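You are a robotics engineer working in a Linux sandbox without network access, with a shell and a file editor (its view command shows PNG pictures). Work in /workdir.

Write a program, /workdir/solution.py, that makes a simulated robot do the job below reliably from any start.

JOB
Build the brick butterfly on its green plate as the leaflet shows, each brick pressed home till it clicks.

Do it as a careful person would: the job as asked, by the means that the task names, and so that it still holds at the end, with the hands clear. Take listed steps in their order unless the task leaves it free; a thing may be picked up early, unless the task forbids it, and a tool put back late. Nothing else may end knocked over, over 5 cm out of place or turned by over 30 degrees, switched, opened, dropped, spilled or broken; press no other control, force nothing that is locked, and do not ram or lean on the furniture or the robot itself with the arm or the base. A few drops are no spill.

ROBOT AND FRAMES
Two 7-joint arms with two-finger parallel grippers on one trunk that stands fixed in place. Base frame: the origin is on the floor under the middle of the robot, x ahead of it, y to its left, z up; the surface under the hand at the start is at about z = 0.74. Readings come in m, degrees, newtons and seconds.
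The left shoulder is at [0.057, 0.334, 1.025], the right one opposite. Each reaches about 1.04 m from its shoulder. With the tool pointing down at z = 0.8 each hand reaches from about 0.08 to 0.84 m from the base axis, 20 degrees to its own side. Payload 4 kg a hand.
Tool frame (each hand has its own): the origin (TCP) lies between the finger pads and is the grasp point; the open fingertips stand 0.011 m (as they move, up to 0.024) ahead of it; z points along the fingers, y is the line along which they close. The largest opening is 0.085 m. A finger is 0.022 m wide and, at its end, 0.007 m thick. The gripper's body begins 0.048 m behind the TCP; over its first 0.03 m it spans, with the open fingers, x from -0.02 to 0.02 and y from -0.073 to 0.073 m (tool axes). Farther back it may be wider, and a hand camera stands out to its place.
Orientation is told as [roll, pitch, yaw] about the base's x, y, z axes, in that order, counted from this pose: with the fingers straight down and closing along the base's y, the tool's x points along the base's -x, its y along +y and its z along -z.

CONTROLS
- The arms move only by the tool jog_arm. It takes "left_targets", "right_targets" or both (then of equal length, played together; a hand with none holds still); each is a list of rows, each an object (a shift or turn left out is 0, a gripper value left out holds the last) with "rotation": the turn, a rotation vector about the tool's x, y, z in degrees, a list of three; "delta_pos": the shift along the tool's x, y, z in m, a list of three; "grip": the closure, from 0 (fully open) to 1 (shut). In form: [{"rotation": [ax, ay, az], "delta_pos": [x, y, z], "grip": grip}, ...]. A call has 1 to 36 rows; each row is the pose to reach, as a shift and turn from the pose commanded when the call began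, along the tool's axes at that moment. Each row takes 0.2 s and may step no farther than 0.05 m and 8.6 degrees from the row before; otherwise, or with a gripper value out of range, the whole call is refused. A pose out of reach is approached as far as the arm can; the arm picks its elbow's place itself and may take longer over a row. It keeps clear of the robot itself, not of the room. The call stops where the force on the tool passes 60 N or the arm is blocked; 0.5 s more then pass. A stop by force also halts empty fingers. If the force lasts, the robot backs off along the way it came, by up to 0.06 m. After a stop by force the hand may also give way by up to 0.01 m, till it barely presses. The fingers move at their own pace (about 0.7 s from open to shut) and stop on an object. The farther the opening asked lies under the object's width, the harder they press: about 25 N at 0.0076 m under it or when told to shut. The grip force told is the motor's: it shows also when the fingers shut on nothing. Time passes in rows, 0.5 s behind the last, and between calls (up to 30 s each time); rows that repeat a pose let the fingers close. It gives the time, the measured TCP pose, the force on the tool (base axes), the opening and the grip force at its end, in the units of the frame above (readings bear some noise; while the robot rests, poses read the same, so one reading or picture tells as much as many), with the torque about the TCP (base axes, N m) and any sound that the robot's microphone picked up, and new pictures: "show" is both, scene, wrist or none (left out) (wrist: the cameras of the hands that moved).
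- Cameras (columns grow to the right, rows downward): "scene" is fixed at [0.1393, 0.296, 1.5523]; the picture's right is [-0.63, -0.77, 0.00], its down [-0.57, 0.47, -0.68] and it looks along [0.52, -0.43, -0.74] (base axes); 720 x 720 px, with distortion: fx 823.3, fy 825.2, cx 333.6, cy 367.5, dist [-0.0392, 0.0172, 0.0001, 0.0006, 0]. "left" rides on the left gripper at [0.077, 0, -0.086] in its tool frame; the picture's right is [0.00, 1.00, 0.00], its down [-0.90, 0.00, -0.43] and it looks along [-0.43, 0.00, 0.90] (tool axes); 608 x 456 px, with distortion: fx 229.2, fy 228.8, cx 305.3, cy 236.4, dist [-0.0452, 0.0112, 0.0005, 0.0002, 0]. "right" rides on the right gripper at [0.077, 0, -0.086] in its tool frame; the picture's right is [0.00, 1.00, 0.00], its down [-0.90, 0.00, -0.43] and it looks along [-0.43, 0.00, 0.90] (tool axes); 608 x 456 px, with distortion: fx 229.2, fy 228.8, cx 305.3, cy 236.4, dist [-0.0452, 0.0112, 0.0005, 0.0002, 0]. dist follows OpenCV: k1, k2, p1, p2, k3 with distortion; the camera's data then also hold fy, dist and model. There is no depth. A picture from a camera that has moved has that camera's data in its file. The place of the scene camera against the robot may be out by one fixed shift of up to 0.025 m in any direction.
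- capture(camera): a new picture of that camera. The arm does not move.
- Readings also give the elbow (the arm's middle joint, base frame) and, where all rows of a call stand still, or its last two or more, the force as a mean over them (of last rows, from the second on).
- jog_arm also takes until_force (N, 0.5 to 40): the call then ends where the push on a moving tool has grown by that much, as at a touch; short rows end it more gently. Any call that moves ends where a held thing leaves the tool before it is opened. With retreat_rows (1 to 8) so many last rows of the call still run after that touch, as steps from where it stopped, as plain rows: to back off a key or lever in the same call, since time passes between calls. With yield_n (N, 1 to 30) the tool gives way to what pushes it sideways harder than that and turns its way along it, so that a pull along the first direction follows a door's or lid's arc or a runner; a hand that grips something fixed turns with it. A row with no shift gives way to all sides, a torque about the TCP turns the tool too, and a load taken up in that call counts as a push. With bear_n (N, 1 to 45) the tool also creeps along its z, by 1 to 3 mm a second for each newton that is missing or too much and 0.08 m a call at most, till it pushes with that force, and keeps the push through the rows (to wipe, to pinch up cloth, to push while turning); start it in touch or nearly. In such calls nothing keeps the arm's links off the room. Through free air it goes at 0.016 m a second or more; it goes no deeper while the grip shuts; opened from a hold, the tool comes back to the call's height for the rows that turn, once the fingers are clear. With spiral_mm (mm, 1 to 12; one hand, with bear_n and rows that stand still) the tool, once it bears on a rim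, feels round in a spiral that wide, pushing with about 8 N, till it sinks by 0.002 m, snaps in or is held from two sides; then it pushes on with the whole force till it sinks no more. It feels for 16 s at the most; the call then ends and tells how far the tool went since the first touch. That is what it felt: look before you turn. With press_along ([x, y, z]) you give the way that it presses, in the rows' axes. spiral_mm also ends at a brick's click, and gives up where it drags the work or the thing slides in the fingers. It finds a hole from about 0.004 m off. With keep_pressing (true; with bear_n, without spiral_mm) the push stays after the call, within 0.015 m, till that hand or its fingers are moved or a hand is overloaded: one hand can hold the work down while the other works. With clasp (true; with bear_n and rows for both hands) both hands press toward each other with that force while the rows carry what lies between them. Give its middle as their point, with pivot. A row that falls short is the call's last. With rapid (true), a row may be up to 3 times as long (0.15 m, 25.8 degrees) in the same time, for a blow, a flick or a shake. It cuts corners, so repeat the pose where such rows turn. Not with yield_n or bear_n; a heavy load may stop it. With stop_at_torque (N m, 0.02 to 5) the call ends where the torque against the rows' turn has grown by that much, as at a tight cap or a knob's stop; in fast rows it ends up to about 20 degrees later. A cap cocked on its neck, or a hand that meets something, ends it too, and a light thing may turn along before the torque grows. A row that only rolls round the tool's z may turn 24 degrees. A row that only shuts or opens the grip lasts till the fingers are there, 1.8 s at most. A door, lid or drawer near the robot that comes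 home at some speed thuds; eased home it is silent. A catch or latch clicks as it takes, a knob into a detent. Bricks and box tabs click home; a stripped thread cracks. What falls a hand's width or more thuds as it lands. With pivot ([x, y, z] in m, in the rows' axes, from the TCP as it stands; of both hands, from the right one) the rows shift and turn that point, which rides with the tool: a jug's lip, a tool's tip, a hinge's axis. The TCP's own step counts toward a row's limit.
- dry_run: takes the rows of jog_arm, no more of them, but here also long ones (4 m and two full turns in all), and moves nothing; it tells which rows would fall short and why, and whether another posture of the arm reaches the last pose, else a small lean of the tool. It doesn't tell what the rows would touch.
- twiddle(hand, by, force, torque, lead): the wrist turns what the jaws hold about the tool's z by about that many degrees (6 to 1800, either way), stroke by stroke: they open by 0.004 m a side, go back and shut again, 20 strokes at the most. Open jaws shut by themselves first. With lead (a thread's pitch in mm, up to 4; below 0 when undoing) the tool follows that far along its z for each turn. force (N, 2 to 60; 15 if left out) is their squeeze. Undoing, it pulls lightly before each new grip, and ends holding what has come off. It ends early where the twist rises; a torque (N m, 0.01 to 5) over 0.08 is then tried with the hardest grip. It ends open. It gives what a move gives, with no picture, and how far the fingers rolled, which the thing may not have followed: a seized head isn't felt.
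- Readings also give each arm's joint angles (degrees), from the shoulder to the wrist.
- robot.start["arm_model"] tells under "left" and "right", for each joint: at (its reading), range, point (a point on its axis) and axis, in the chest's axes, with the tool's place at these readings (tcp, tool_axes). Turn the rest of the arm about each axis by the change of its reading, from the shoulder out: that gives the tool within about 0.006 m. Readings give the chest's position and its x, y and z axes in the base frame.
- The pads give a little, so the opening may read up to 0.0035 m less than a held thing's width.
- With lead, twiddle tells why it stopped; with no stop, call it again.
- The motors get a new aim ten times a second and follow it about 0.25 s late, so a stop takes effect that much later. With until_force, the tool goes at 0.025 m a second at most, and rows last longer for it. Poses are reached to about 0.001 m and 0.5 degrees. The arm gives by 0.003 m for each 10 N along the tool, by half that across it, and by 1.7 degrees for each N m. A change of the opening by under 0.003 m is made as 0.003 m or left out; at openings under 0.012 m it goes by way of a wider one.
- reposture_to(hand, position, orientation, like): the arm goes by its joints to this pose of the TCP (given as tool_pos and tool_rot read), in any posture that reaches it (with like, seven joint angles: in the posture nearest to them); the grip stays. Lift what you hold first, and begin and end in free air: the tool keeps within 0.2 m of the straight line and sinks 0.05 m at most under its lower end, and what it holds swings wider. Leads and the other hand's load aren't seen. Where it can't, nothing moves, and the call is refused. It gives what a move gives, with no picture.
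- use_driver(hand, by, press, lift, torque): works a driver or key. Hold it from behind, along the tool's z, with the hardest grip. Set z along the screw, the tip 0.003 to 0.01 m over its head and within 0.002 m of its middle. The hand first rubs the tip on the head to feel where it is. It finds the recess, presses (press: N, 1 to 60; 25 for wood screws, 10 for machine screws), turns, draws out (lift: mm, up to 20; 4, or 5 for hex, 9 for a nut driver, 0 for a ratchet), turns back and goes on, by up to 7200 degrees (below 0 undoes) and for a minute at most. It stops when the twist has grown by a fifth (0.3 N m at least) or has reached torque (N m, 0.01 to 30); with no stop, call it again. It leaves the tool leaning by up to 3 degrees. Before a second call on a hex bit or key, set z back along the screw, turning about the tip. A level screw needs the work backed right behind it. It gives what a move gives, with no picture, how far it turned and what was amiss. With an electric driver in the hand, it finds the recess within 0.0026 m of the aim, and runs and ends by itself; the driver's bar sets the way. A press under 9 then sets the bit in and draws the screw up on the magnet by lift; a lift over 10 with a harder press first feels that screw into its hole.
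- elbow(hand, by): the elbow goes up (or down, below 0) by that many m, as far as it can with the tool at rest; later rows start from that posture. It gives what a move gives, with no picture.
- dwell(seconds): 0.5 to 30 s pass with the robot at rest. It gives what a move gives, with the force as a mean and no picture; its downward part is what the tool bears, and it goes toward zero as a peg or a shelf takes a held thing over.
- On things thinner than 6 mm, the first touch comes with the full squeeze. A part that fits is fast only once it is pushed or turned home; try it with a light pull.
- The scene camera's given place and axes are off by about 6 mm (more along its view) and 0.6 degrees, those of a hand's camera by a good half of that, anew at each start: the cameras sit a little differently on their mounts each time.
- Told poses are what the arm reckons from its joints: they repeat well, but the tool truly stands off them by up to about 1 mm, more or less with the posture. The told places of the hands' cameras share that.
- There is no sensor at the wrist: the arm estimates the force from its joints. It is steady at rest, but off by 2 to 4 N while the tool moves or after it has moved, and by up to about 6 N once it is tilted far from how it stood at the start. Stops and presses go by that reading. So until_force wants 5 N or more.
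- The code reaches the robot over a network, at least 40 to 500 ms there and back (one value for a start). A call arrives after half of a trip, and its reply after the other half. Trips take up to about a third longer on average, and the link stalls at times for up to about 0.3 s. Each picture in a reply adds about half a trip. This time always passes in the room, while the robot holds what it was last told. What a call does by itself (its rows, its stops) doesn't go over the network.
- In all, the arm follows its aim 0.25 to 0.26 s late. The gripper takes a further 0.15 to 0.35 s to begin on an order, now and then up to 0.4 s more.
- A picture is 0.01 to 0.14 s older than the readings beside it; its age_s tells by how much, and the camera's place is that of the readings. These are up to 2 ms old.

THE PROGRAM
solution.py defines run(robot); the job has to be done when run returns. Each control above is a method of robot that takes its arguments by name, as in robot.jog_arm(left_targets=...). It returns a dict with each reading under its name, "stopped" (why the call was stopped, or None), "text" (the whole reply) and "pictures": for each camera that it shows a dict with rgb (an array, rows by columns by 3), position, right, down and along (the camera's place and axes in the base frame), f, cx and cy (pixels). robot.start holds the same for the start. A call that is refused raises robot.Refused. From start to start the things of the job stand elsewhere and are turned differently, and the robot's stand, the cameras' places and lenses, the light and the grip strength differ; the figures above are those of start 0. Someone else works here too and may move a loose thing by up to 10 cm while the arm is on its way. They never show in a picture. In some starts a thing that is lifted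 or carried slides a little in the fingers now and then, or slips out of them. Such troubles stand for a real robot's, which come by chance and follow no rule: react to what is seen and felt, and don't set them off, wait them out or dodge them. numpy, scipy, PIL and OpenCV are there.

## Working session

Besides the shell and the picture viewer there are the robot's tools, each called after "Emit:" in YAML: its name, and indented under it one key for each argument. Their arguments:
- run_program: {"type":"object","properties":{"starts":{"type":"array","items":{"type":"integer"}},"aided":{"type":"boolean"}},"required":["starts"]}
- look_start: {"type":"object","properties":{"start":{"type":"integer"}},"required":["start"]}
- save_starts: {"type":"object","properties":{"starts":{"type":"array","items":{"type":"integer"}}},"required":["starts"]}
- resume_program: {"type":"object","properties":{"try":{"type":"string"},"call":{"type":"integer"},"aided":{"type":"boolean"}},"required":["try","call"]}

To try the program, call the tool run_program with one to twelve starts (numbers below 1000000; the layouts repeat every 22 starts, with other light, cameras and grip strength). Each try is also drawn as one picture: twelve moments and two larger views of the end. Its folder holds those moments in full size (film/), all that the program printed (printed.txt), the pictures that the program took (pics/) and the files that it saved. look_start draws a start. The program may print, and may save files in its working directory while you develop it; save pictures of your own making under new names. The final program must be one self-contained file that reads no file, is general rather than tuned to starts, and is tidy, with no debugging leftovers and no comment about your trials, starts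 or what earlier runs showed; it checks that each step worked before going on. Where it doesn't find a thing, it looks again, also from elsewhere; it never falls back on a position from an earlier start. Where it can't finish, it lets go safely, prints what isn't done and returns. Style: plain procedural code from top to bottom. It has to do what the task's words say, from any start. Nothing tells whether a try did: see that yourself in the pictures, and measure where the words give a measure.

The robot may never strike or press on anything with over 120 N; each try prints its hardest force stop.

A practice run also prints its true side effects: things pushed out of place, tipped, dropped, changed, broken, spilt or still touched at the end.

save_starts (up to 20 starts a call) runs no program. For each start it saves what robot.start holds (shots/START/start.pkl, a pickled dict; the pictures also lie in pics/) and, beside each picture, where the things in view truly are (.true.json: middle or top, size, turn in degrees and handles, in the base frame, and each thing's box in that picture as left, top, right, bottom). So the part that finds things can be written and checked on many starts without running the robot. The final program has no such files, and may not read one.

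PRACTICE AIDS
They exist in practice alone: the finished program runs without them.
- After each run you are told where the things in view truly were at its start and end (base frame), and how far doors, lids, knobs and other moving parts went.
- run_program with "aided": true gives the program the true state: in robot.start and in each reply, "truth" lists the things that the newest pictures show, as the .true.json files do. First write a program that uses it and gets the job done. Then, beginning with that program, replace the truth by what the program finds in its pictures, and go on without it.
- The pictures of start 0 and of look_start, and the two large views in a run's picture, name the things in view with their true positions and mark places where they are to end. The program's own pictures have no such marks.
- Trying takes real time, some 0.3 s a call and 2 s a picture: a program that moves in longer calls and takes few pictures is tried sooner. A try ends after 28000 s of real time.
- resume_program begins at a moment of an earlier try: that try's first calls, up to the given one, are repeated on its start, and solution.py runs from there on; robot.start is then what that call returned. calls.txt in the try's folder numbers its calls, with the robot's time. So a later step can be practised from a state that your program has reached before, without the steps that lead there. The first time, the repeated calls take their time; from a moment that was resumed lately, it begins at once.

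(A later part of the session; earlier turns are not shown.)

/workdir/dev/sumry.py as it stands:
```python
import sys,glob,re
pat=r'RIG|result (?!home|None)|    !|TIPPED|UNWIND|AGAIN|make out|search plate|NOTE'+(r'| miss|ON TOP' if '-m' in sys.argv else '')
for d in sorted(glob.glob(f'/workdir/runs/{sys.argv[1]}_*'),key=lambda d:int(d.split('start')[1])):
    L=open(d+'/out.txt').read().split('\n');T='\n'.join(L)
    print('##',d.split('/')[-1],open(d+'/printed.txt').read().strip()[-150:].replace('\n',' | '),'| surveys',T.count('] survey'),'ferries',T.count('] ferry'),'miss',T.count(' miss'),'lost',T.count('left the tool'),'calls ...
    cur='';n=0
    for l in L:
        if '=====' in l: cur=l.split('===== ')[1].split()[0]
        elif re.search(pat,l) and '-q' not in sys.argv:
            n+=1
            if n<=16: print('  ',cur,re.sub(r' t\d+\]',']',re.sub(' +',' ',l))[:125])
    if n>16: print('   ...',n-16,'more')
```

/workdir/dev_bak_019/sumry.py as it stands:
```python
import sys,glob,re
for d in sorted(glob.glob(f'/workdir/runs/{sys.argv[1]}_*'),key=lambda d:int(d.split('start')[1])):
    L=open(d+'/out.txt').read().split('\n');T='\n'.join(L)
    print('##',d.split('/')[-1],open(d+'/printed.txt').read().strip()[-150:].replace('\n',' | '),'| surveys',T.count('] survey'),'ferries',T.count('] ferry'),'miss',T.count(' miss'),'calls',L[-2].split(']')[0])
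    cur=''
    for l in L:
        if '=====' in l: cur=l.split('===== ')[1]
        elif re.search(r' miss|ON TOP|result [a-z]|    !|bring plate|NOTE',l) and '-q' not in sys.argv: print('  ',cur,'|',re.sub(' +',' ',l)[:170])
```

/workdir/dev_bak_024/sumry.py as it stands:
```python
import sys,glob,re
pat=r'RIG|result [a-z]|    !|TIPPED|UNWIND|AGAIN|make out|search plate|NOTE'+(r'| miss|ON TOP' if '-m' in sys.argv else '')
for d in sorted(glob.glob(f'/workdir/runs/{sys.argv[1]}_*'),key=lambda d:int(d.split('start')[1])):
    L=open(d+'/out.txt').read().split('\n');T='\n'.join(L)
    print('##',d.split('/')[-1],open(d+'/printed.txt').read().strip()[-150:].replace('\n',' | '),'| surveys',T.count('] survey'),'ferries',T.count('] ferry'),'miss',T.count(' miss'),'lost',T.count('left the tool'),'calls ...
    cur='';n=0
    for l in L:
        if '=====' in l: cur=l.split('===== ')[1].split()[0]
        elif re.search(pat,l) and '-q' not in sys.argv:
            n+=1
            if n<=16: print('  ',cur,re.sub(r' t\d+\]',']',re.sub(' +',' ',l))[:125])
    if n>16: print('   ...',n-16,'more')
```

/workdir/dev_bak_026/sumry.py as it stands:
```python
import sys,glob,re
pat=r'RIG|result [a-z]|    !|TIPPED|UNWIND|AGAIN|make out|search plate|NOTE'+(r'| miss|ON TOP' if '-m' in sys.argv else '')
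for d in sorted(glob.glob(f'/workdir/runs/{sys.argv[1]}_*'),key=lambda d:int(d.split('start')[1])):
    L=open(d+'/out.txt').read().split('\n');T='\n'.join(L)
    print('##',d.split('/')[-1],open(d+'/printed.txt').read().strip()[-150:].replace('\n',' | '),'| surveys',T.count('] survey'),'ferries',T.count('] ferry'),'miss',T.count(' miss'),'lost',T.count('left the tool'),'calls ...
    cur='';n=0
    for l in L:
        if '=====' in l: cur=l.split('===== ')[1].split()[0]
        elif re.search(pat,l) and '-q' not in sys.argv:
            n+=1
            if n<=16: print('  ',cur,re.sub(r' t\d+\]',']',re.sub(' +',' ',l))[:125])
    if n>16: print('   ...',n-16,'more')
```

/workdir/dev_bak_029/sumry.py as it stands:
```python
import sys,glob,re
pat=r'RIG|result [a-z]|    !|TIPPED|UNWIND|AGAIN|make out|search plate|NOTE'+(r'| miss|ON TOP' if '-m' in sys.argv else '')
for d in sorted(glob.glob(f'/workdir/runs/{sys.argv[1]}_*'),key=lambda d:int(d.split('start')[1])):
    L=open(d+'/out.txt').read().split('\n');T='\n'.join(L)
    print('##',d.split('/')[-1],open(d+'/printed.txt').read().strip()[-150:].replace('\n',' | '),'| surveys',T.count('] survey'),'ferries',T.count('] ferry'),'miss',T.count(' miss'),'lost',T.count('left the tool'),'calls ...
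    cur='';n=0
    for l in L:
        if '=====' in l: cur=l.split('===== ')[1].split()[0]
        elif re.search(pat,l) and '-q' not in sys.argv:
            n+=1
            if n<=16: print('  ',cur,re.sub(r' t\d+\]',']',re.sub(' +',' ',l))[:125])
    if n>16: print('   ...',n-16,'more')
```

```bash
cd /workdir && tail -40 runs/037_start100/out.txt | cut -c1-220; python dev/sumry.py 037 | cut -c1-220
```

```text
[270 t515]     stage 24 h 0.3 F [-0.8  0.3 21.1] xy [0.1  0.07] r 0.69 -1
[271 t517]     stage 30 h -0.1 F [ 0.1  0.  23.5] xy [0.1  0.07] r 0.69 0
[272 t519]   PRESS 2x3 [0. 0.] off [-0.09 -0.5 ] h -0.1 CLICK
[273 t520] result home
[276 t525]   plate [ 684.8  -341.25  739.89    0.09    0.05   12.21] share 0.95 wrong 0
[276 t525] ===== 8 orange slope
[278 t531]   identify orange | slope [ 693.2 -479.1  740.2   62.6] sc 8.2 cov 13.0 sh 0.96 st [25 27] | 2x2 [ 693.1 -479.5  739.3   62.7] sc 6.1 cov 13.3 sh 0.59 st [25 27  0  0]
[281 t536]   pick right [ 693.24 -479.14  771.02  180.      0.     62.58] short -0.1 width 0.0315 of 0.0315 25.5
[284 t541]   held free [-0.4  -0.22  1.07] [-0.01  0.57  0.04] 0.86 firm [-1.14  0.28 31.31] [-0.02 -0.01  0.07] 0.86
[284 t541]   plate [ 684.22 -341.27  740.      0.07    0.03   12.15] share 0.91 wrong 0
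[287 t544]   held free [-0.1  -0.24  1.12] [0.   1.1  0.09] 0.94 firm [-0.86  0.33 31.33] [-0.02 -0.02  0.04] 0.83
[287 t544]   plate [ 684.18 -341.28  740.14    0.04    0.04   12.15] share 0.92 wrong 0
[290 t549]     stage 2 h 4.1 F [ 0.8 -0.6  8.4] xy [0.02 0.18] r 0.59 -1
[291 t551]     stage 12 h -0.5 F [ 1.9 -1.  11.5] xy [ 0.02 -0.12] r 0.59 0
[292 t552]   PRESS slope [0. 0.] off [ 0.35 -0.19] h -0.5 CLICK
[293 t553] result home
[296 t560]   plate [ 684.47 -340.57  740.06    0.12   -0.01   12.05] share 0.94 wrong 0
[296 t560] ===== 9 orange slope
[298 t564]   identify orange | slope [ 737.7 -176.4  740.3  109.2] sc 7.9 cov 11.0 sh 1.00 st [27 28] | 2x2 [ 737.8 -176.5  740.    19.1] sc 5.6 cov 11.5 sh 0.58 st [28  1 27  0]
[300 t567]   identify orange | slope [ 737.7 -176.5  740.2  109.3] sc 7.9 cov 11.0 sh 1.00 st [27 28] | 2x2 [ 737.7 -176.6  739.7   19.3] sc 5.6 cov 11.4 sh 0.58 st [28  1 27  0]
[300 t567] ferry orange slope [ 0.74 -0.18]  ('right', '0', '0.052 0.70')
[303 t576]   pick right [ 737.68 -176.47  764.74  180.      0.    -80.  ] short 0.1 width 0.0315 of 0.0362 25.9
[306 t584]   put down [ 689.   -115.9   764.8   180.      0.     19.09] lean -0 short 0.4
[310 t589]   identify orange | slope [ 688.2 -116.   740.4 -160.8] sc 7.8 cov 11.3 sh 0.96 st [28 24] | 2x2 [ 688.1 -116.1  740.    19.3] sc 5.8 cov 10.9 sh 0.65 st [ 1  1 25 28]
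[313 t595]   pick right [ 688.18 -116.03  771.02  180.      0.     19.2 ] short -0.0 width 0.0315 of 0.0315 25.5
[316 t601]   held free [-0.31  0.34  1.16] [ 0.04 -0.78 -0.19] 0.81 firm [-0.17  0.39 31.46] [-0.02 -0.02  0.09] 0.69
[316 t601]   plate [ 684.28 -340.43  740.13    0.04    0.05   12.03] share 0.94 wrong 0
[319 t605]   held free [0.07 0.19 0.92] [ 0.02 -0.52 -0.11] 0.89 firm [-0.54  0.22 31.44] [-0.01 -0.11  0.05] 0.86
[319 t605]   plate [ 684.33 -340.8   739.86    0.01    0.03   12.02] share 0.93 wrong 0
[322 t610]     stage 2 h 3.5 F [ 0.3 -1.   8.5] xy [-0.38  0.08] r 0.60 -1
[323 t611]     stage 12 h 0.3 F [ 1.4 -0.3 12.4] xy [-0.48 -0.02] r 0.60 0
[324 t613]   PRESS slope [0. 0.] off [-0.13 -0.32] h 0.3 CLICK
[325 t614] result home
[328 t620]   plate [ 684.26 -340.42  739.86    0.09   -0.05   11.96] share 0.94 wrong 0
[328 t620] ===== 10 pink 2x2
[330 t625]   identify pink | 2x2 [ 702.4 -554.6  739.8   72.7] sc 9.0 cov 13.0 sh 0.85 st [26 25 27 27]
[332 t628]   identify pink | 2x2 [ 702.7 -554.9  739.8   72.6] sc 9.0 cov 12.9 sh 0.88 st [24 30 26 27]
[335 t634]   pick right [ 702.7  -554.89  771.02  180.      0.    -17.36] short -0.1 width 0.0315 of 0.0315 25.8
[337 t638] RIG DROP 10 d 25 [ 705.06 -347.63  838.58 -179.99   -0.02    5.18]
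[341 t643] result lost
## 037_start100 Not done: 10 bricks are still missing, because the plate or a brick can't be found. | surveys 1 ferries 5 miss 1 lost 0 calls [341 t643
   10 [337] RIG DROP 10 d 25 [ 705.06 -347.63 838.58 -179.99 -0.02 5.18]
   10 [341] result lost
## 037_start104 The butterfly is built. | surveys 6 ferries 13 miss 2 lost 1 calls [964 t2028
   6 [210] RIG DROP 6 d 75 [ 734.7 -194.66 819.56 179.98 -0. 1.35]
   6 [214] result lost
   6 [247] search plate [ 735.81 -187.04 761.9 ] 0.99
   6 [255] make out purple | 2x3 [ 735. -195. 762.] up [ 0.01 -0. 1. ] sc 68.9 sh 0.97 | 2x3 [ 735. -195. 762.] up [ 0.01 -0. 1. ]
   6 [255] ferry purple 2x3 [ 0.74 -0.19] TIPPED ('right', '-0', '0.058 2.01')
   12 [453] result askew
   17 [583] RIG DROP 17 d 32 [ 719.77 -249.6 857.9 -179.98 -0.06 1.37]
   17 [587] result lost
   17 [664] search plate [ 725.66 -248.46 815.9 ] 0.46
   17 [672] make out black | slope [ 722. -251. 802.] up [ 0.18 -0.15 0.97] sc 12.9 sh 0.76 | slope [ 722. -251. 802.] up [ 0.18 -0
   17 [672] ferry black slope [ 0.72 -0.25] TIPPED ('right', '0', '0.050 0.57')
   18 [720] RIG DROP 18 d 43 [ 719.7 -212.99 858. -180. 0.01 74.12]
   18 [724] result lost
   18 [757] search plate [ 718.61 -224.62 797.9 ] 0.99
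   18 [765] make out red | round [ 720. -225. 796.] up [-0.13 -0.56 0.82] sc 15.0 sh 0.77 | round [ 720. -225. 796.] up [-0.12 -0.5
   18 [765] ferry red round [ 0.72 -0.22] TIPPED None
   ... 10 more
## 037_start105 The butterfly is built. | surveys 5 ferries 13 miss 6 lost 0 calls [883 t1752
   2 [119] RIG DROP 2 d 25 [ 669.08 -200.15 819.36 -180. 0.06 61.75]
   2 [123] result lost
   2 [156] search plate [ 674.61 -192.18 785.8 ] 1.00
   2 [164] make out purple | 2x3 [ 671. -196. 781.] up [0. 0. 1.] sc 74.1 sh 0.91 | 2x3 [ 671. -196. 781.] up [0. 0. 1.] sc 74.1 s
   2 [164] ferry purple 2x3 [ 0.67 -0.2 ] TIPPED ('right', '-0', '0.064 0.01')
   4 [229] make out orange
   5 [297] RIG DROP 5 d 174 [ 686.41 -392.41 832.94 -179.96 -45.02 48.75]
   5 [301] result lost
   5 [334] search plate [755.84 -87.75 794.8 ] 0.03
   5 [346] make out orange | 2x2 [ 683. -374. 756.] up [-0.86 -0.51 0.01] sc 39.6 sh 0.72 | 2x2 [ 683. -374. 756.] up [-0.86 -0.51
   5 [346] ferry orange 2x2 [ 0.68 -0.37] TIPPED ('right', '-30', '0.048 1.51')
   13 [594] RIG DROP 13 d 61 [ 643.03 -276.81 838.56 -179.98 -0.01 -6.11]
   13 [598] result lost
   13 [631] search plate [ 637.05 -313.35 779.8 ] 0.23
   13 [641] make out yellow | 2x2 [ 644. -341. 752.] up [ 0. 0.01 -1. ] sc 52.1 sh 0.98 | 2x2 [ 644. -341. 752.] up [ 0. 0.01 -1. ]
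   13 [641] ferry yellow 2x2 [ 0.64 -0.34] TIPPED ('right', '-30', '0.048 5.34')
   ... 2 more
## 037_start107 The butterfly is built. | surveys 5 ferries 15 miss 6 lost 0 calls [923 t1849
    [28] ! right stopped in row 7 (right hand): the force on the tool passed its limit at 60 N (the readings are from after the s
   1 [127] RIG DROP 1 d 26 [ 631.39 -127.16 819.32 179.98 -0.02 8.2 ]
   1 [131] result lost
   1 [164] search plate [ 629.69 -128.12 764.7 ] 0.92
   1 [172] make out black | 2x3 [ 633. -130. 762.] up [-0. 0.02 1. ] sc 41.6 sh 0.69 | 2x3 [ 633. -130. 762.] up [-0. 0.02 1. ] sc
   1 [172] ferry black 2x3 [ 0.63 -0.13] TIPPED ('right', '0', '0.048 0.22')
   11 [465] RIG DROP 11 d 109 [ 622.82 -20.29 838.35 -179.97 -0.04 30.54]
   11 [469] result lost
   11 [524] search plate [677.88 -35.83 758.7 ] 0.97
   11 [532] make out pink | 2x2 [678. -35. 752.] up [ 0. -0. 1.] sc 50.4 sh 0.81 | 2x2 [678. -35. 752.] up [ 0. -0. 1.] sc 50.4 sh 
   13 [591] RIG DROP 13 d 41 [ 655.71 -203.87 838.36 179.96 0.02 10.87]
   13 [595] result lost
   13 [628] search plate [ 672.28 -257.91 761.7 ] 0.75
   13 [638] make out yellow | 2x2 [ 676. -274. 752.] up [ 0. -0. -1.] sc 55.0 sh 0.90 | 2x2 [ 676. -274. 752.] up [ 0. -0. -1.] sc 
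   13 [638] ferry yellow 2x2 [ 0.68 -0.27] TIPPED ('right', '-15', '0.048 5.54')
   13 [657] make out yellow | 2x2 [ 738. -338. 756.] up [ 0.22 0.98 -0. ] sc 32.0 sh 0.69 | 2x2 [ 738. -338. 756.] up [ 0.2 0.98 -0
   ... 1 more
## 037_start112 The butterfly is built. | surveys 5 ferries 12 miss 0 lost 0 calls [843 t1747
   0 [65] make out black
   1 [147] RIG DROP 1 d 93 [ 619.21 -119.33 813.3 -179.99 -0.01 -7.22]
   1 [151] result lost
   1 [184] search plate [ 636.86 -125.64 771.1 ] 0.76
   1 [192] make out black | 2x3 [ 628. -127. 764.] up [ 0.35 -0.47 0.81] sc 47.1 sh 0.66 | 2x3 [ 628. -127. 764.] up [ 0.35 -0.47 
   1 [192] ferry black 2x3 [ 0.63 -0.13] TIPPED ('right', '0', '0.070 1.04')
   2 [235] result askew
   6 [346] RIG DROP 6 d 53 [ 719.98 -264.16 819.44 179.99 0.03 0.93]
   6 [350] result lost
   6 [383] search plate [ 724.44 -264.66 759.1 ] 0.97
   6 [391] make out purple | 2x3 [ 721. -260. 762.] up [ 0.02 -0.01 1. ] sc 59.6 sh 0.89 | 2x3 [ 721. -260. 762.] up [ 0.02 -0.01 
   6 [391] ferry purple 2x3 [ 0.72 -0.26] TIPPED ('right', '-0', '0.071 1.77')
   10 [519] result askew
   13 [607] RIG DROP 13 d 97 [ 701.3 -331.87 838.92 -179.99 0.04 7.52]
   13 [611] result lost
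   13 [644] search plate [ 699.18 -324.99 759.1 ] 0.95
   ... 2 more
## 037_start115 The butterfly is built. | surveys 4 ferries 13 miss 3 lost 0 calls [834 t1668
   0 [67] make out black | slope [ 617. -600. 752.] up [0.01 0.01 1. ] sc 21.0 sh 0.77 | slope [ 617. -600. 752.] up [0.01 0.01 1.
   0 [84] RIG DROP 0 d 113 [ 635.37 -91.35 813.28 -179.97 -0.05 17.45]
   0 [88] result lost
   0 [121] search plate [ 630.18 -107.48 753. ] 0.84
   7 [340] RIG DROP 7 d 89 [ 638.77 -114.77 819.48 -179.97 0.05 -14.8 ]
   7 [344] result lost
   7 [377] search plate [ 589.04 -106.12 756. ] 0.80
   7 [385] make out purple | 2x3 [ 582. -115. 752.] up [ 0.01 -0. -1. ] sc 79.9 sh 0.95 | 2x3 [ 582. -115. 752.] up [ 0.01 -0. -1.
   7 [385] ferry purple 2x3 [ 0.58 -0.11] TIPPED ('right', '-30', '0.064 5.20')
   7 [404] make out purple | 2x3 [ 532. -391. 756.] up [0.33 0.94 0.01] sc 45.5 sh 0.70 | 2x3 [ 532. -391. 756.] up [0.33 0.94 0.0
   7 [404] ferry purple 2x3 [ 0.53 -0.39] TIPPED ('right', '-30', '0.064 1.01')
   10 [489] RIG DROP 10 d 73 [ 624.75 -297.25 838.76 -180. 0.02 -2.1 ]
   10 [493] result lost
   10 [526] search plate [ 633.84 -333.88 759. ] 0.73
   10 [536] make out pink | 2x2 [ 633. -337. 756.] up [ 0.45 -0.89 -0. ] sc 36.1 sh 0.75 | 2x2 [ 633. -337. 756.] up [ 0.45 -0.89 -
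   10 [536] ferry pink 2x2 [ 0.63 -0.34] TIPPED ('right', '-30', '0.048 0.64')
   ... 1 more
## 037_start119 The butterfly is built. | surveys 5 ferries 11 miss 1 lost 2 calls [787 t1491
   6 [234] make out purple
   14 [480] ! right stopped in row 4 (right hand): the held thing left the tool; the commanded pose is now the measured one off 341
   14 [481] RIG DROP 14 d 34 [587.4 84.9 813.9 180. 0. -4.6]
   14 [485] result lost
   14 [518] search plate [ 702.13 -308.28 747. ] -0.00
   18 [633] RIG DROP 18 d 382 [548.26 124.4 786.22 179.9 0.01 41.36]
   18 [637] result lost
   18 [638] ! right stopped in row 3 (right hand): the held thing left the tool; the commanded pose is now the measured one off 10.
   18 [670] search plate [ 713.72 -188.19 753. ] 0.09
   19 [722] RIG DROP 19 d 86 [ 679.43 -149.22 857.96 -179.98 -0.02 80.06]
   19 [726] result lost
   19 [759] search plate [ 681.1 -152.02 753. ] 0.84
   19 [767] make out red | round [ 682. -152. 751.] up [ 0.01 -0.01 1. ] sc 12.6 sh 0.84 | round [ 682. -152. 751.] up [ 0.01 -0.01
## 037_start120 The butterfly is built. | surveys 6 ferries 16 miss 4 lost 1 calls [1020 t1984
   0 [77] result askew
   1 [125] UNWIND right [24.1, 39.4, 40.4, 65.1, 155.6, -83.4, -107.4]
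   3 [185] RIG DROP 3 d 45 [ 621.4 -145.02 819.16 179.96 0. 69.54]
   3 [189] result lost
   3 [222] search plate [ 619.69 -139.03 761.6 ] 0.99
   3 [230] make out purple | 2x3 [ 620. -142. 762.] up [-0. -0. 1.] sc 63.2 sh 0.78 | 2x3 [ 620. -142. 762.] up [-0. -0. 1.] sc 63
   3 [230] ferry purple 2x3 [ 0.62 -0.14] TIPPED ('right', '0', '0.048 0.15')
   5 [303] RIG DROP 5 d 297 [ 739.52 -350.44 832.88 179.98 -44.96 52.72]
   5 [307] result lost
   5 [341] search plate [499.76 -72.76 794.6 ] 0.09
   5 [353] make out orange | 2x2 [ 817. -291. 751.] up [-0.01 0.01 -1. ] sc 51.0 sh 0.76 | 2x2 [ 817. -291. 751.] up [-0.01 0.01 -
   5 [353] ferry orange 2x2 [ 0.82 -0.29] TIPPED ('right', '-30', '0.052 6.15')
   5 [354] ! right right hand out of reach, approached as far as the arm can: row 8 (row 8: joint 4 at its end (1 is at the should
   5 [355] ! right right hand out of reach, approached as far as the arm can: row 4 (row 4: joint 4 at its end (1 is at the should
   5 [356] ! right right hand out of reach, approached as far as the arm can: row 2 (row 2: joint 4 at its end (1 is at the should
   5 [356] UNWIND right [-3.9, 79.6, 5.7, 2.4, -13.1, 105.7, -40.7]
   ... 503 more
```

```bash
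cd /workdir && cat dev/p6_find.py
```

```text
# ---- Measuring the plate and the upright bricks ----

def model_parts(s):
    return [("plate", np.eye(4))] + [(place.kind, place.T) for place in s.built]


def model_height(s):
    return max(T[2, 3] + hull_points(kind)[:, 2].max() for kind, T in model_parts(s))


def covered_by(s, view, places, margin):
    """Mask of the pixels in and so near to these bricks of the model."""
    mask = np.zeros(view.labels.shape, bool)
    for place in places:
        mask |= outline(view, apply(s.plate @ place.T, hull_points(place.kind)))
    return ndimage.binary_dilation(mask, iterations=margin)


def misfits(s, view, T, others=()):
    """How many cells of the plate, and of a ring around it, show another colour than the model has there."""
    cells = floor_grid(*[(np.arange(12) - 5.5) * PITCH] * 2, 0).reshape(-1, 1, 3)
    spots = (cells + circle(0.004, 4)).reshape(-1, 3)
    wanted = np.where(np.abs(spots).max(1) < 5 * PITCH, GREEN, WOOD)
    spots[wanted == GREEN, 2] = PLATE
    for place in s.built:
        local = apply(inv(place.T), spots)[:, :2]
        inside = np.all(np.abs(local) < np.array(STUDS[place.kind]) * PITCH / 2, axis=1)
        drop = local[inside, 0].clip(0) * (BODY - LIP) / PITCH * (place.kind == "slope")
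        wanted[inside], spots[inside, 2] = place.colour, place.T[2, 3] + BODY - drop
    points = apply(T, spots)
    seen = unobstructed(view, points, [(kind, T @ local) for kind, local in model_parts(s)] + list(others))
    labels = label_at(view, points)
    wrong = np.where(wanted == WOOD, labels == GREEN,
                     (labels != wanted) & ((labels >= GREEN) | (labels == WOOD) & (wanted == GREEN)))
    excused = (wanted == ORANGE) & (labels == YELLOW) | (labels == (s.lost.colour if s.lost else HIDDEN))
    return int(np.sum((wrong & seen & ~excused).reshape(-1, 4).all(1)))


def track_plate(s, view, T, others=()):
    """The plate's pose in a picture, from a guess that is within a few millimetres; None if it isn't there."""
    parts = model_parts(s)
    model = visible_edges(view, parts, T, others)
    if len(model[0]) < 100:
        return None
    few = [column[::max(1, len(column) // 250)] for column in model]
    if view.calibrated:
        guesses = [T @ turn("z", yaw) for yaw in (-3, -1.5, 0, 1.5, 3)]
        sigma = (0.005, 0.005, 0.0005, 0.003, 0.003, 0.05)
    else:
        guesses = [frame(k * (T - view.T)[:3, 3]) @ T for k in np.arange(-0.06, 0.061, 0.015)]
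        sigma = (0.01, 0.01, 0.01, 0.02, 0.02, 0.05)
    span = np.arange(-0.006, 0.0061, 0.0012)
    T = best_of(view, few, [guess @ frame((x, y, 0)) for guess in guesses for x in span for y in span])
    T, share = fit([(view, visible_edges(view, parts, T, others))], T, sigma)
    wrong = misfits(s, view, T, others)
    say("  plate", show(T), "share %.2f" % share, "wrong", wrong)  #dbg
    mark(view, visible_edges(view, parts, T, others), T)  #dbg
    return T if share > 0.45 and wrong <= 4 else None


def level(s, T):
    return flat(T[0, 3], T[1, 3], s.table, yaw_of(T))


def find_plate(s, view, near, yaw, others=()):
    """The plate's pose from its green outline; of its four turns, the one that suits the bricks on it and `yaw`."""
    span, side = np.arange(-0.22, 0.22, 0.001), 10 * PITCH
    grid = floor_grid(near[0] + span, near[1] + span, s.table + PLATE)
    green = ndimage.binary_opening(label_at(view, grid) == GREEN)
    pieces = [np.float32(grid[cells][:, :2]) for cells in patches(green, 2) if len(cells[0]) > 40]
    pieces.sort(key=len, reverse=True)
    for points in pieces[:3]:
        for piece in pieces:
            if max(cv2.minAreaRect(np.vstack([points, piece]))[1]) < 1.08 * side:
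                points = np.vstack([points, piece])
        centre, size, angle = cv2.minAreaRect(points)
        if min(size) < 0.6 * side:
            continue
        xs, ys = ([0] if length > 0.95 * side else np.array([-0.5, 0.5]) * (side - length) for length in size)
        poses = [flat(*centre, s.table, angle) @ flat(x, y, 0, nearest(angle, yaw, 90) - angle + more)
                 for more in (0, 90, -90, 180) for x in xs for y in ys]
        for guess in sorted(poses, key=lambda T: misfits(s, view, T, others))[:len(xs) * len(ys)]:
            T = track_plate(s, view, guess, others)
            if T is not None:
                return T
    return None


def overview(s, near, yaw):
    """Look down on the plate, from more than one place if need be, and note where it lies."""
    hand = s.builder
    for back, side, height in ((0.085, 0, 0.13), (0.1, 0.04, 0.2), (0.12, -0.06, 0.24)):
        travel(s, hand, drawn_in(s, hand, hand_pose(near[0] - back, near[1] + side, s.table + height, 0, 25)))
        view = look(s, hand)
        T = find_plate(s, view, near, yaw)
        if T is not None:
            s.plate = level(s, T)
            return view
    return None


def survey(s):
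    """Look the whole table over from above, and note the plate and the loose bricks."""
    views, near, far = [], (0.5, 20), (0.68, 30)
    sway = 0.03 * (s.surveys % 3 - 1) * (s.surveys > 0)
    s.surveys += 1
    tours = {"left": [(near, 0.08), (far, 0.08), (far, 0.3), (near, 0.3)],
             "right": [(near, -0.34), (near, -0.52), (far, -0.52), (far, -0.34), (far, -0.13), (near, -0.13)]}
    for hand, stops in tours.items():
        for (x, lean), y in stops:
            travel(s, hand, hand_pose(x, y + sway, s.table + 0.22, 0, lean), opening=FULL_OPENING)
            views.append(look(s, hand))
    centre, s.wall = map_table(s, views), find_wall(s, views)
    if centre is None:
        return False
    if not s.calibrated:
        s.builder = min(s.shoulder, key=lambda hand: radius(s, hand, centre))
    if overview(s, centre, 0 if s.plate is None else yaw_of(s.plate)) is None:
        return False
    for view in views:
        view.labels[covered_by(s, view, s.built, 4 if view.calibrated else 12)] = HIDDEN
    s.loose = find_bricks(s, views)
    s.span = min([b.at[1] for b in s.loose] + [s.span[0]]), max([b.at[1] for b in s.loose] + [s.span[1]])
    say("survey", len(s.loose), "front %.3f wall %.3f" % (s.front, s.wall), *["%s %d,%d" % (LABELS[b.colour], *b.at * 1000) for b in s.loose])  #dbg
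    return True


def stud_contrast(view, tops):
    """How clearly a stud's rim shows at each of these points."""
    rims = [tops[..., None, :] + circle(size, 12) for size in (0.0018, (STUD_RADIUS + HOLE_RADIUS) / 2, 0.0055)]
    hole, rim, beside = (sample(view.image, project(view, points)).mean(-1) for points in rims)
    brighter = np.clip(rim - hole, -30, 30) + np.clip(rim - beside, -30, 30)
    return brighter.mean(-1) / 2 * (label_at(view, tops) != HIDDEN)


def colour_worth(view, colour):
    """For each pixel, how much it speaks for a brick of that colour."""
    worth = np.full(len(LABELS), -1, np.float32)
    worth[[HIDDEN, GREY, EDGE, BLACK, WHITE]] = 0, 0.2, 0.1, 0, 0.3
    worth[YELLOW] = 0.5 if colour == ORANGE else -1
    worth[colour] = 1
    return worth[view.labels]


def rough_matches(view, colour, kind, at):
    """For each turn of a brick, the pose near that point which best suits the colour and the studs in the picture."""
    span, middle = np.arange(-0.04, 0.0401, 0.001), at + (0, 0, BODY / 2)
    studs = stud_contrast(view, at + floor_grid(span, span, BODY + STUD_HEIGHT))
    studs = np.minimum(studs / max(0.8 * studs.max(), 2), 1) - 0.3
    shifts = floor_grid(span[22:-22], span[22:-22], 0).reshape(-1, 3)
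    per_metre = (project(view, middle + np.eye(3)[:2] * 1e-3) - project(view, middle)) / 1e-3
    margin, matches = 400, []
    picture = np.pad(colour_worth(view, colour), margin)
    du, dv = np.round(shifts[:, :2] @ per_metre).astype(int).T
    for yaw in [0] if kind == "round" else np.arange(0, SYMMETRY[kind], 5):
        uv = project(view, apply(flat(*at, yaw), hull_points(kind))).clip(-100, np.array(view.labels.shape[::-1]) + 100)
        (u, v), (w, h) = uv.min(0).astype(int) + margin, np.ptp(uv, axis=0).astype(int) + 2
        hull = cv2.convexHull(np.int32((uv + margin - (u, v)) * 16))
        stencil = cv2.fillConvexPoly(np.zeros((h, w), np.float32), hull, 1, cv2.LINE_8, 4)
        window = picture[v + dv.min():v + h + dv.max(), u + du.min():u + w + du.max()]
        cover = cv2.matchTemplate(window, stencil, cv2.TM_CCORR)[dv - dv.min(), du - du.min()]
        cover = cover / abs(np.linalg.det(per_metre))
        tops = (shifts[:, None] + apply(turn("z", yaw), stud_tops(kind)))[..., :2]
        score = cover / 4e-4 + ndimage.map_coordinates(studs, (tops.T - span[0]) / 0.001, order=1).sum(0)
        k = score.argmax()
        matches.append(SimpleNamespace(score=score[k], cover=cover[k], T=flat(*at + shifts[k], yaw)))
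    return matches


def identify(s, view, colour, at):
    """The likeliest kind and pose of an upright brick of that colour at about that place, or None."""
    readings = []
    for kind in sorted({place.kind for place in s.places if place.colour == colour}):
        matches, part = rough_matches(view, colour, kind, np.r_[at, s.table]), [(kind, np.eye(4))]
        first = max(range(len(matches)), key=lambda k: matches[k].score)
        for k in range(first, first + len(matches), 18):
            match = max((matches[j % len(matches)] for j in range(k - 3, k + 4)), key=lambda match: match.score)
            model = visible_edges(view, part, match.T)
            if len(model[0]) < 10:
                continue
            span = np.arange(-0.002, 0.0021, 0.001)
            T = best_of(view, model, [match.T @ flat(x, y, 0, yaw) for x in span for y in span for yaw in (0, -4, 4)])
            sigma = (0.005, 0.005, 0.001, 0.004, 0.004, 1e-4 if kind == "round" else 0.2)
            T, share = fit([(view, visible_edges(view, part, T))], T, sigma)
            readings.append(SimpleNamespace(kind=kind, T=T, cover=match.cover, share=share,
                                            studs=stud_contrast(view, apply(T, stud_tops(kind)))))
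    if not readings:
        return None
    clear = max(max(r.studs.mean() for r in readings), 2)
    for r in readings:
        r.score = np.sum(np.minimum(r.studs / clear, 1) - 0.4) + 4 * r.share + r.cover / 4e-4
        if r.kind == "slope":
            r.score -= stud_contrast(view, apply(r.T, stud_tops("2x2")[2:])).min().clip(0) / clear
    best = max(readings, key=lambda r: r.score)
    say("  identify", LABELS[colour], *["| %s %s sc %.1f cov %.1f sh %.2f st %s" % (r.kind, show(r.T)[[0, 1, 2, 5]].round(1), r.score, r.cover * 1e4, r.share, r.studs.round().astype(int)) for r in sorted(readings, key=lambda r: -r.score)[:2]])  #dbg
    mark(view, visible_edges(view, [(best.kind, np.eye(4))], best.T), best.T)  #dbg
    cover = best.cover / (np.prod(STUDS[best.kind]) * PITCH ** 2)
    best.sure = best.share > (0.7 if cover > 0.4 else 0.8)
    return best if best.share > 0.55 and cover > -0.3 and best.studs.min() > 1.5 else None


def as_before(brick, seen):
    """Whether a new sight of a brick agrees with what was known of it."""
    return (brick.T is not None and seen.kind == brick.kind and norm((seen.T - brick.T)[:3, 3]) < 0.002
            and abs(nearest(yaw_of(seen.T) - yaw_of(brick.T), 0, SYMMETRY[seen.kind])) < 11)


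def strike_doubles(s, brick, within):
    """Strike off what is only another sight of this brick."""
    s.loose = [b for b in s.loose if b is brick or b.colour != brick.colour or norm(b.at - brick.at) > within]


def note_brick(s, brick, kind, T):
    brick.tipped = T[2, 2] < np.cos(np.radians(5)) or T[2, 3] > s.table + 0.003
    brick.kind, brick.T = kind, T if brick.tipped else level(s, T)
    layers = np.linspace(0, BODY + STUD_HEIGHT, 6 if brick.tipped else 1)
    brick.cells = np.vstack([footprint(kind, brick.T @ frame((0, 0, z))) for z in layers])
    brick.at, brick.top = brick.cells.mean(0), apply(brick.T, hull_points(kind))[:, 2].max()
    strike_doubles(s, brick, 0.01)


def inspect(s, hand, brick, heading):
    """Look at a loose brick from close by, and note its kind and pose. Returns whether it is there."""
    pose = leaned(s, hand, (*brick.at, s.table + 0.012), heading, 0.065)
    if pose is None or not travel(s, hand, off_the_wall(s, pose @ frame((-0.02, 0, 0))), opening=FULL_OPENING):
        return False
    seen = identify(s, look(s, hand), brick.colour, brick.at)
    if seen is None or not (seen.sure or as_before(brick, seen)):
        return False
    note_brick(s, brick, seen.kind, seen.T)
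    return True


def calibrate(s, hand):
    """Find how a hand's camera really sits on its mount. The building hand looks at the plate from several sides;
    the other one compares what it sees with what the building hand saw."""
    ahead, sights = bearing(s, hand, s.plate[:3, 3]), []
    if hand == s.builder:
        lean = np.interp(radius(s, hand, s.plate[:3, 3]), [0.74, 0.85], [0, 35])
        stands = [(-0.02, 0.03, 0.11, 90), (-0.06, -0.03, 0.1, 0, lean),
                  (-0.02, 0.03, 0.09, 0, lean), (-0.02, -0.03, 0.11, -90)]
        poses = [drawn_in(s, hand, flat(*s.plate[:3, 3], ahead) @ hand_pose(*stand)) for stand in stands]
    else:
        poses = [leaned(s, hand, s.plate[:3, 3], ahead, away, (25, 35, 45, 55)) for away in (0.14, 0.18, 0.22, 0.26)]
        poses = [T for T in poses if T is not None][:1]
    for pose in poses:
        travel(s, hand, pose, opening=FULL_OPENING)
        view = look(s, hand)
        T = find_plate(s, view, s.plate[:2, 3], yaw_of(s.plate))
        if T is None:
            return False
        sights.append((view.T, inv(view.T) @ T))
    free = hand == s.builder

    def errors(x):
        plate = inv(s.plate @ flat(x[6], x[7], 0, x[8])) if free else inv(s.plate)
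        misses = [six(plate @ camera @ nudge(x[:6]) @ seen) * np.repeat([1000, 200], 3) for camera, seen in sights]
        return np.r_[np.ravel(misses), x[:3] * 50, x[3:6] * 30]

    x = least_squares(errors, np.zeros(9), x_scale=[0.001] * 8 + [1]).x
    say("calibration", hand, x[:3] * 1000, np.degrees(x[3:6]), "worst", np.abs(errors(x)).max())  #dbg
    if np.abs(errors(x)).max() > 1.5:
        return False
    s.mount[hand], s.plate = nudge(x[:6]), s.plate @ flat(x[6], x[7], 0, x[8])
    s.calibrated.append(hand)
    return True
```

```bash
cd /workdir && grep -n "" runs/037_start100/out.txt | tail -5 | cut -c1-250; tail -25 runs/037_start100/printed.txt | cut -c1-250; ls runs/037_start100; tail -50 runs/037_start100/calls.txt | cut -c1-150
```

```text
172:[330 t625]   identify pink | 2x2 [ 702.4 -554.6  739.8   72.7] sc 9.0 cov 13.0 sh 0.85 st [26 25 27 27]
173:[332 t628]   identify pink | 2x2 [ 702.7 -554.9  739.8   72.6] sc 9.0 cov 12.9 sh 0.88 st [24 30 26 27]
174:[335 t634]   pick right [ 702.7  -554.89  771.02  180.      0.    -17.36] short -0.1 width 0.0315 of 0.0315 25.8
175:[337 t638] RIG DROP 10 d 25 [ 705.06 -347.63  838.58 -179.99   -0.02    5.18]
176:[341 t643] result lost
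Not done: 10 bricks are still missing, because the plate or a brick can't be found.
calls.txt
film
film.png
log.pkl
out.txt
pics
printed.txt
solution.py
360 678.8 s capture
361 682.0 s jog_arm
362 682.1 s capture
363 685.2 s jog_arm
364 685.3 s capture
365 689.5 s jog_arm
366 693.3 s jog_arm
367 693.4 s capture
368 696.5 s jog_arm
369 696.5 s capture
370 699.8 s jog_arm
371 699.9 s capture
372 703.0 s jog_arm
373 703.0 s capture
374 706.1 s jog_arm
375 708.9 s jog_arm
376 709.0 s capture
377 712.1 s jog_arm
378 712.2 s capture
379 715.3 s jog_arm
380 715.3 s capture
381 718.5 s jog_arm
382 718.5 s capture
383 721.8 s jog_arm
384 721.9 s capture
385 725.0 s jog_arm
386 725.1 s capture
387 729.4 s jog_arm
388 733.4 s jog_arm
389 733.5 s capture
390 736.6 s jog_arm
391 736.6 s capture
392 740.0 s jog_arm
393 740.0 s capture
394 743.1 s jog_arm
395 743.2 s capture
396 746.5 s jog_arm
397 749.1 s jog_arm
398 749.2 s capture
399 752.2 s jog_arm
400 752.3 s capture
401 755.4 s jog_arm
402 755.4 s capture
403 758.5 s jog_arm
404 758.6 s capture
405 761.9 s jog_arm
406 762.0 s capture
407 765.1 s jog_arm
408 765.1 s capture
409 769.5 s jog_arm
```

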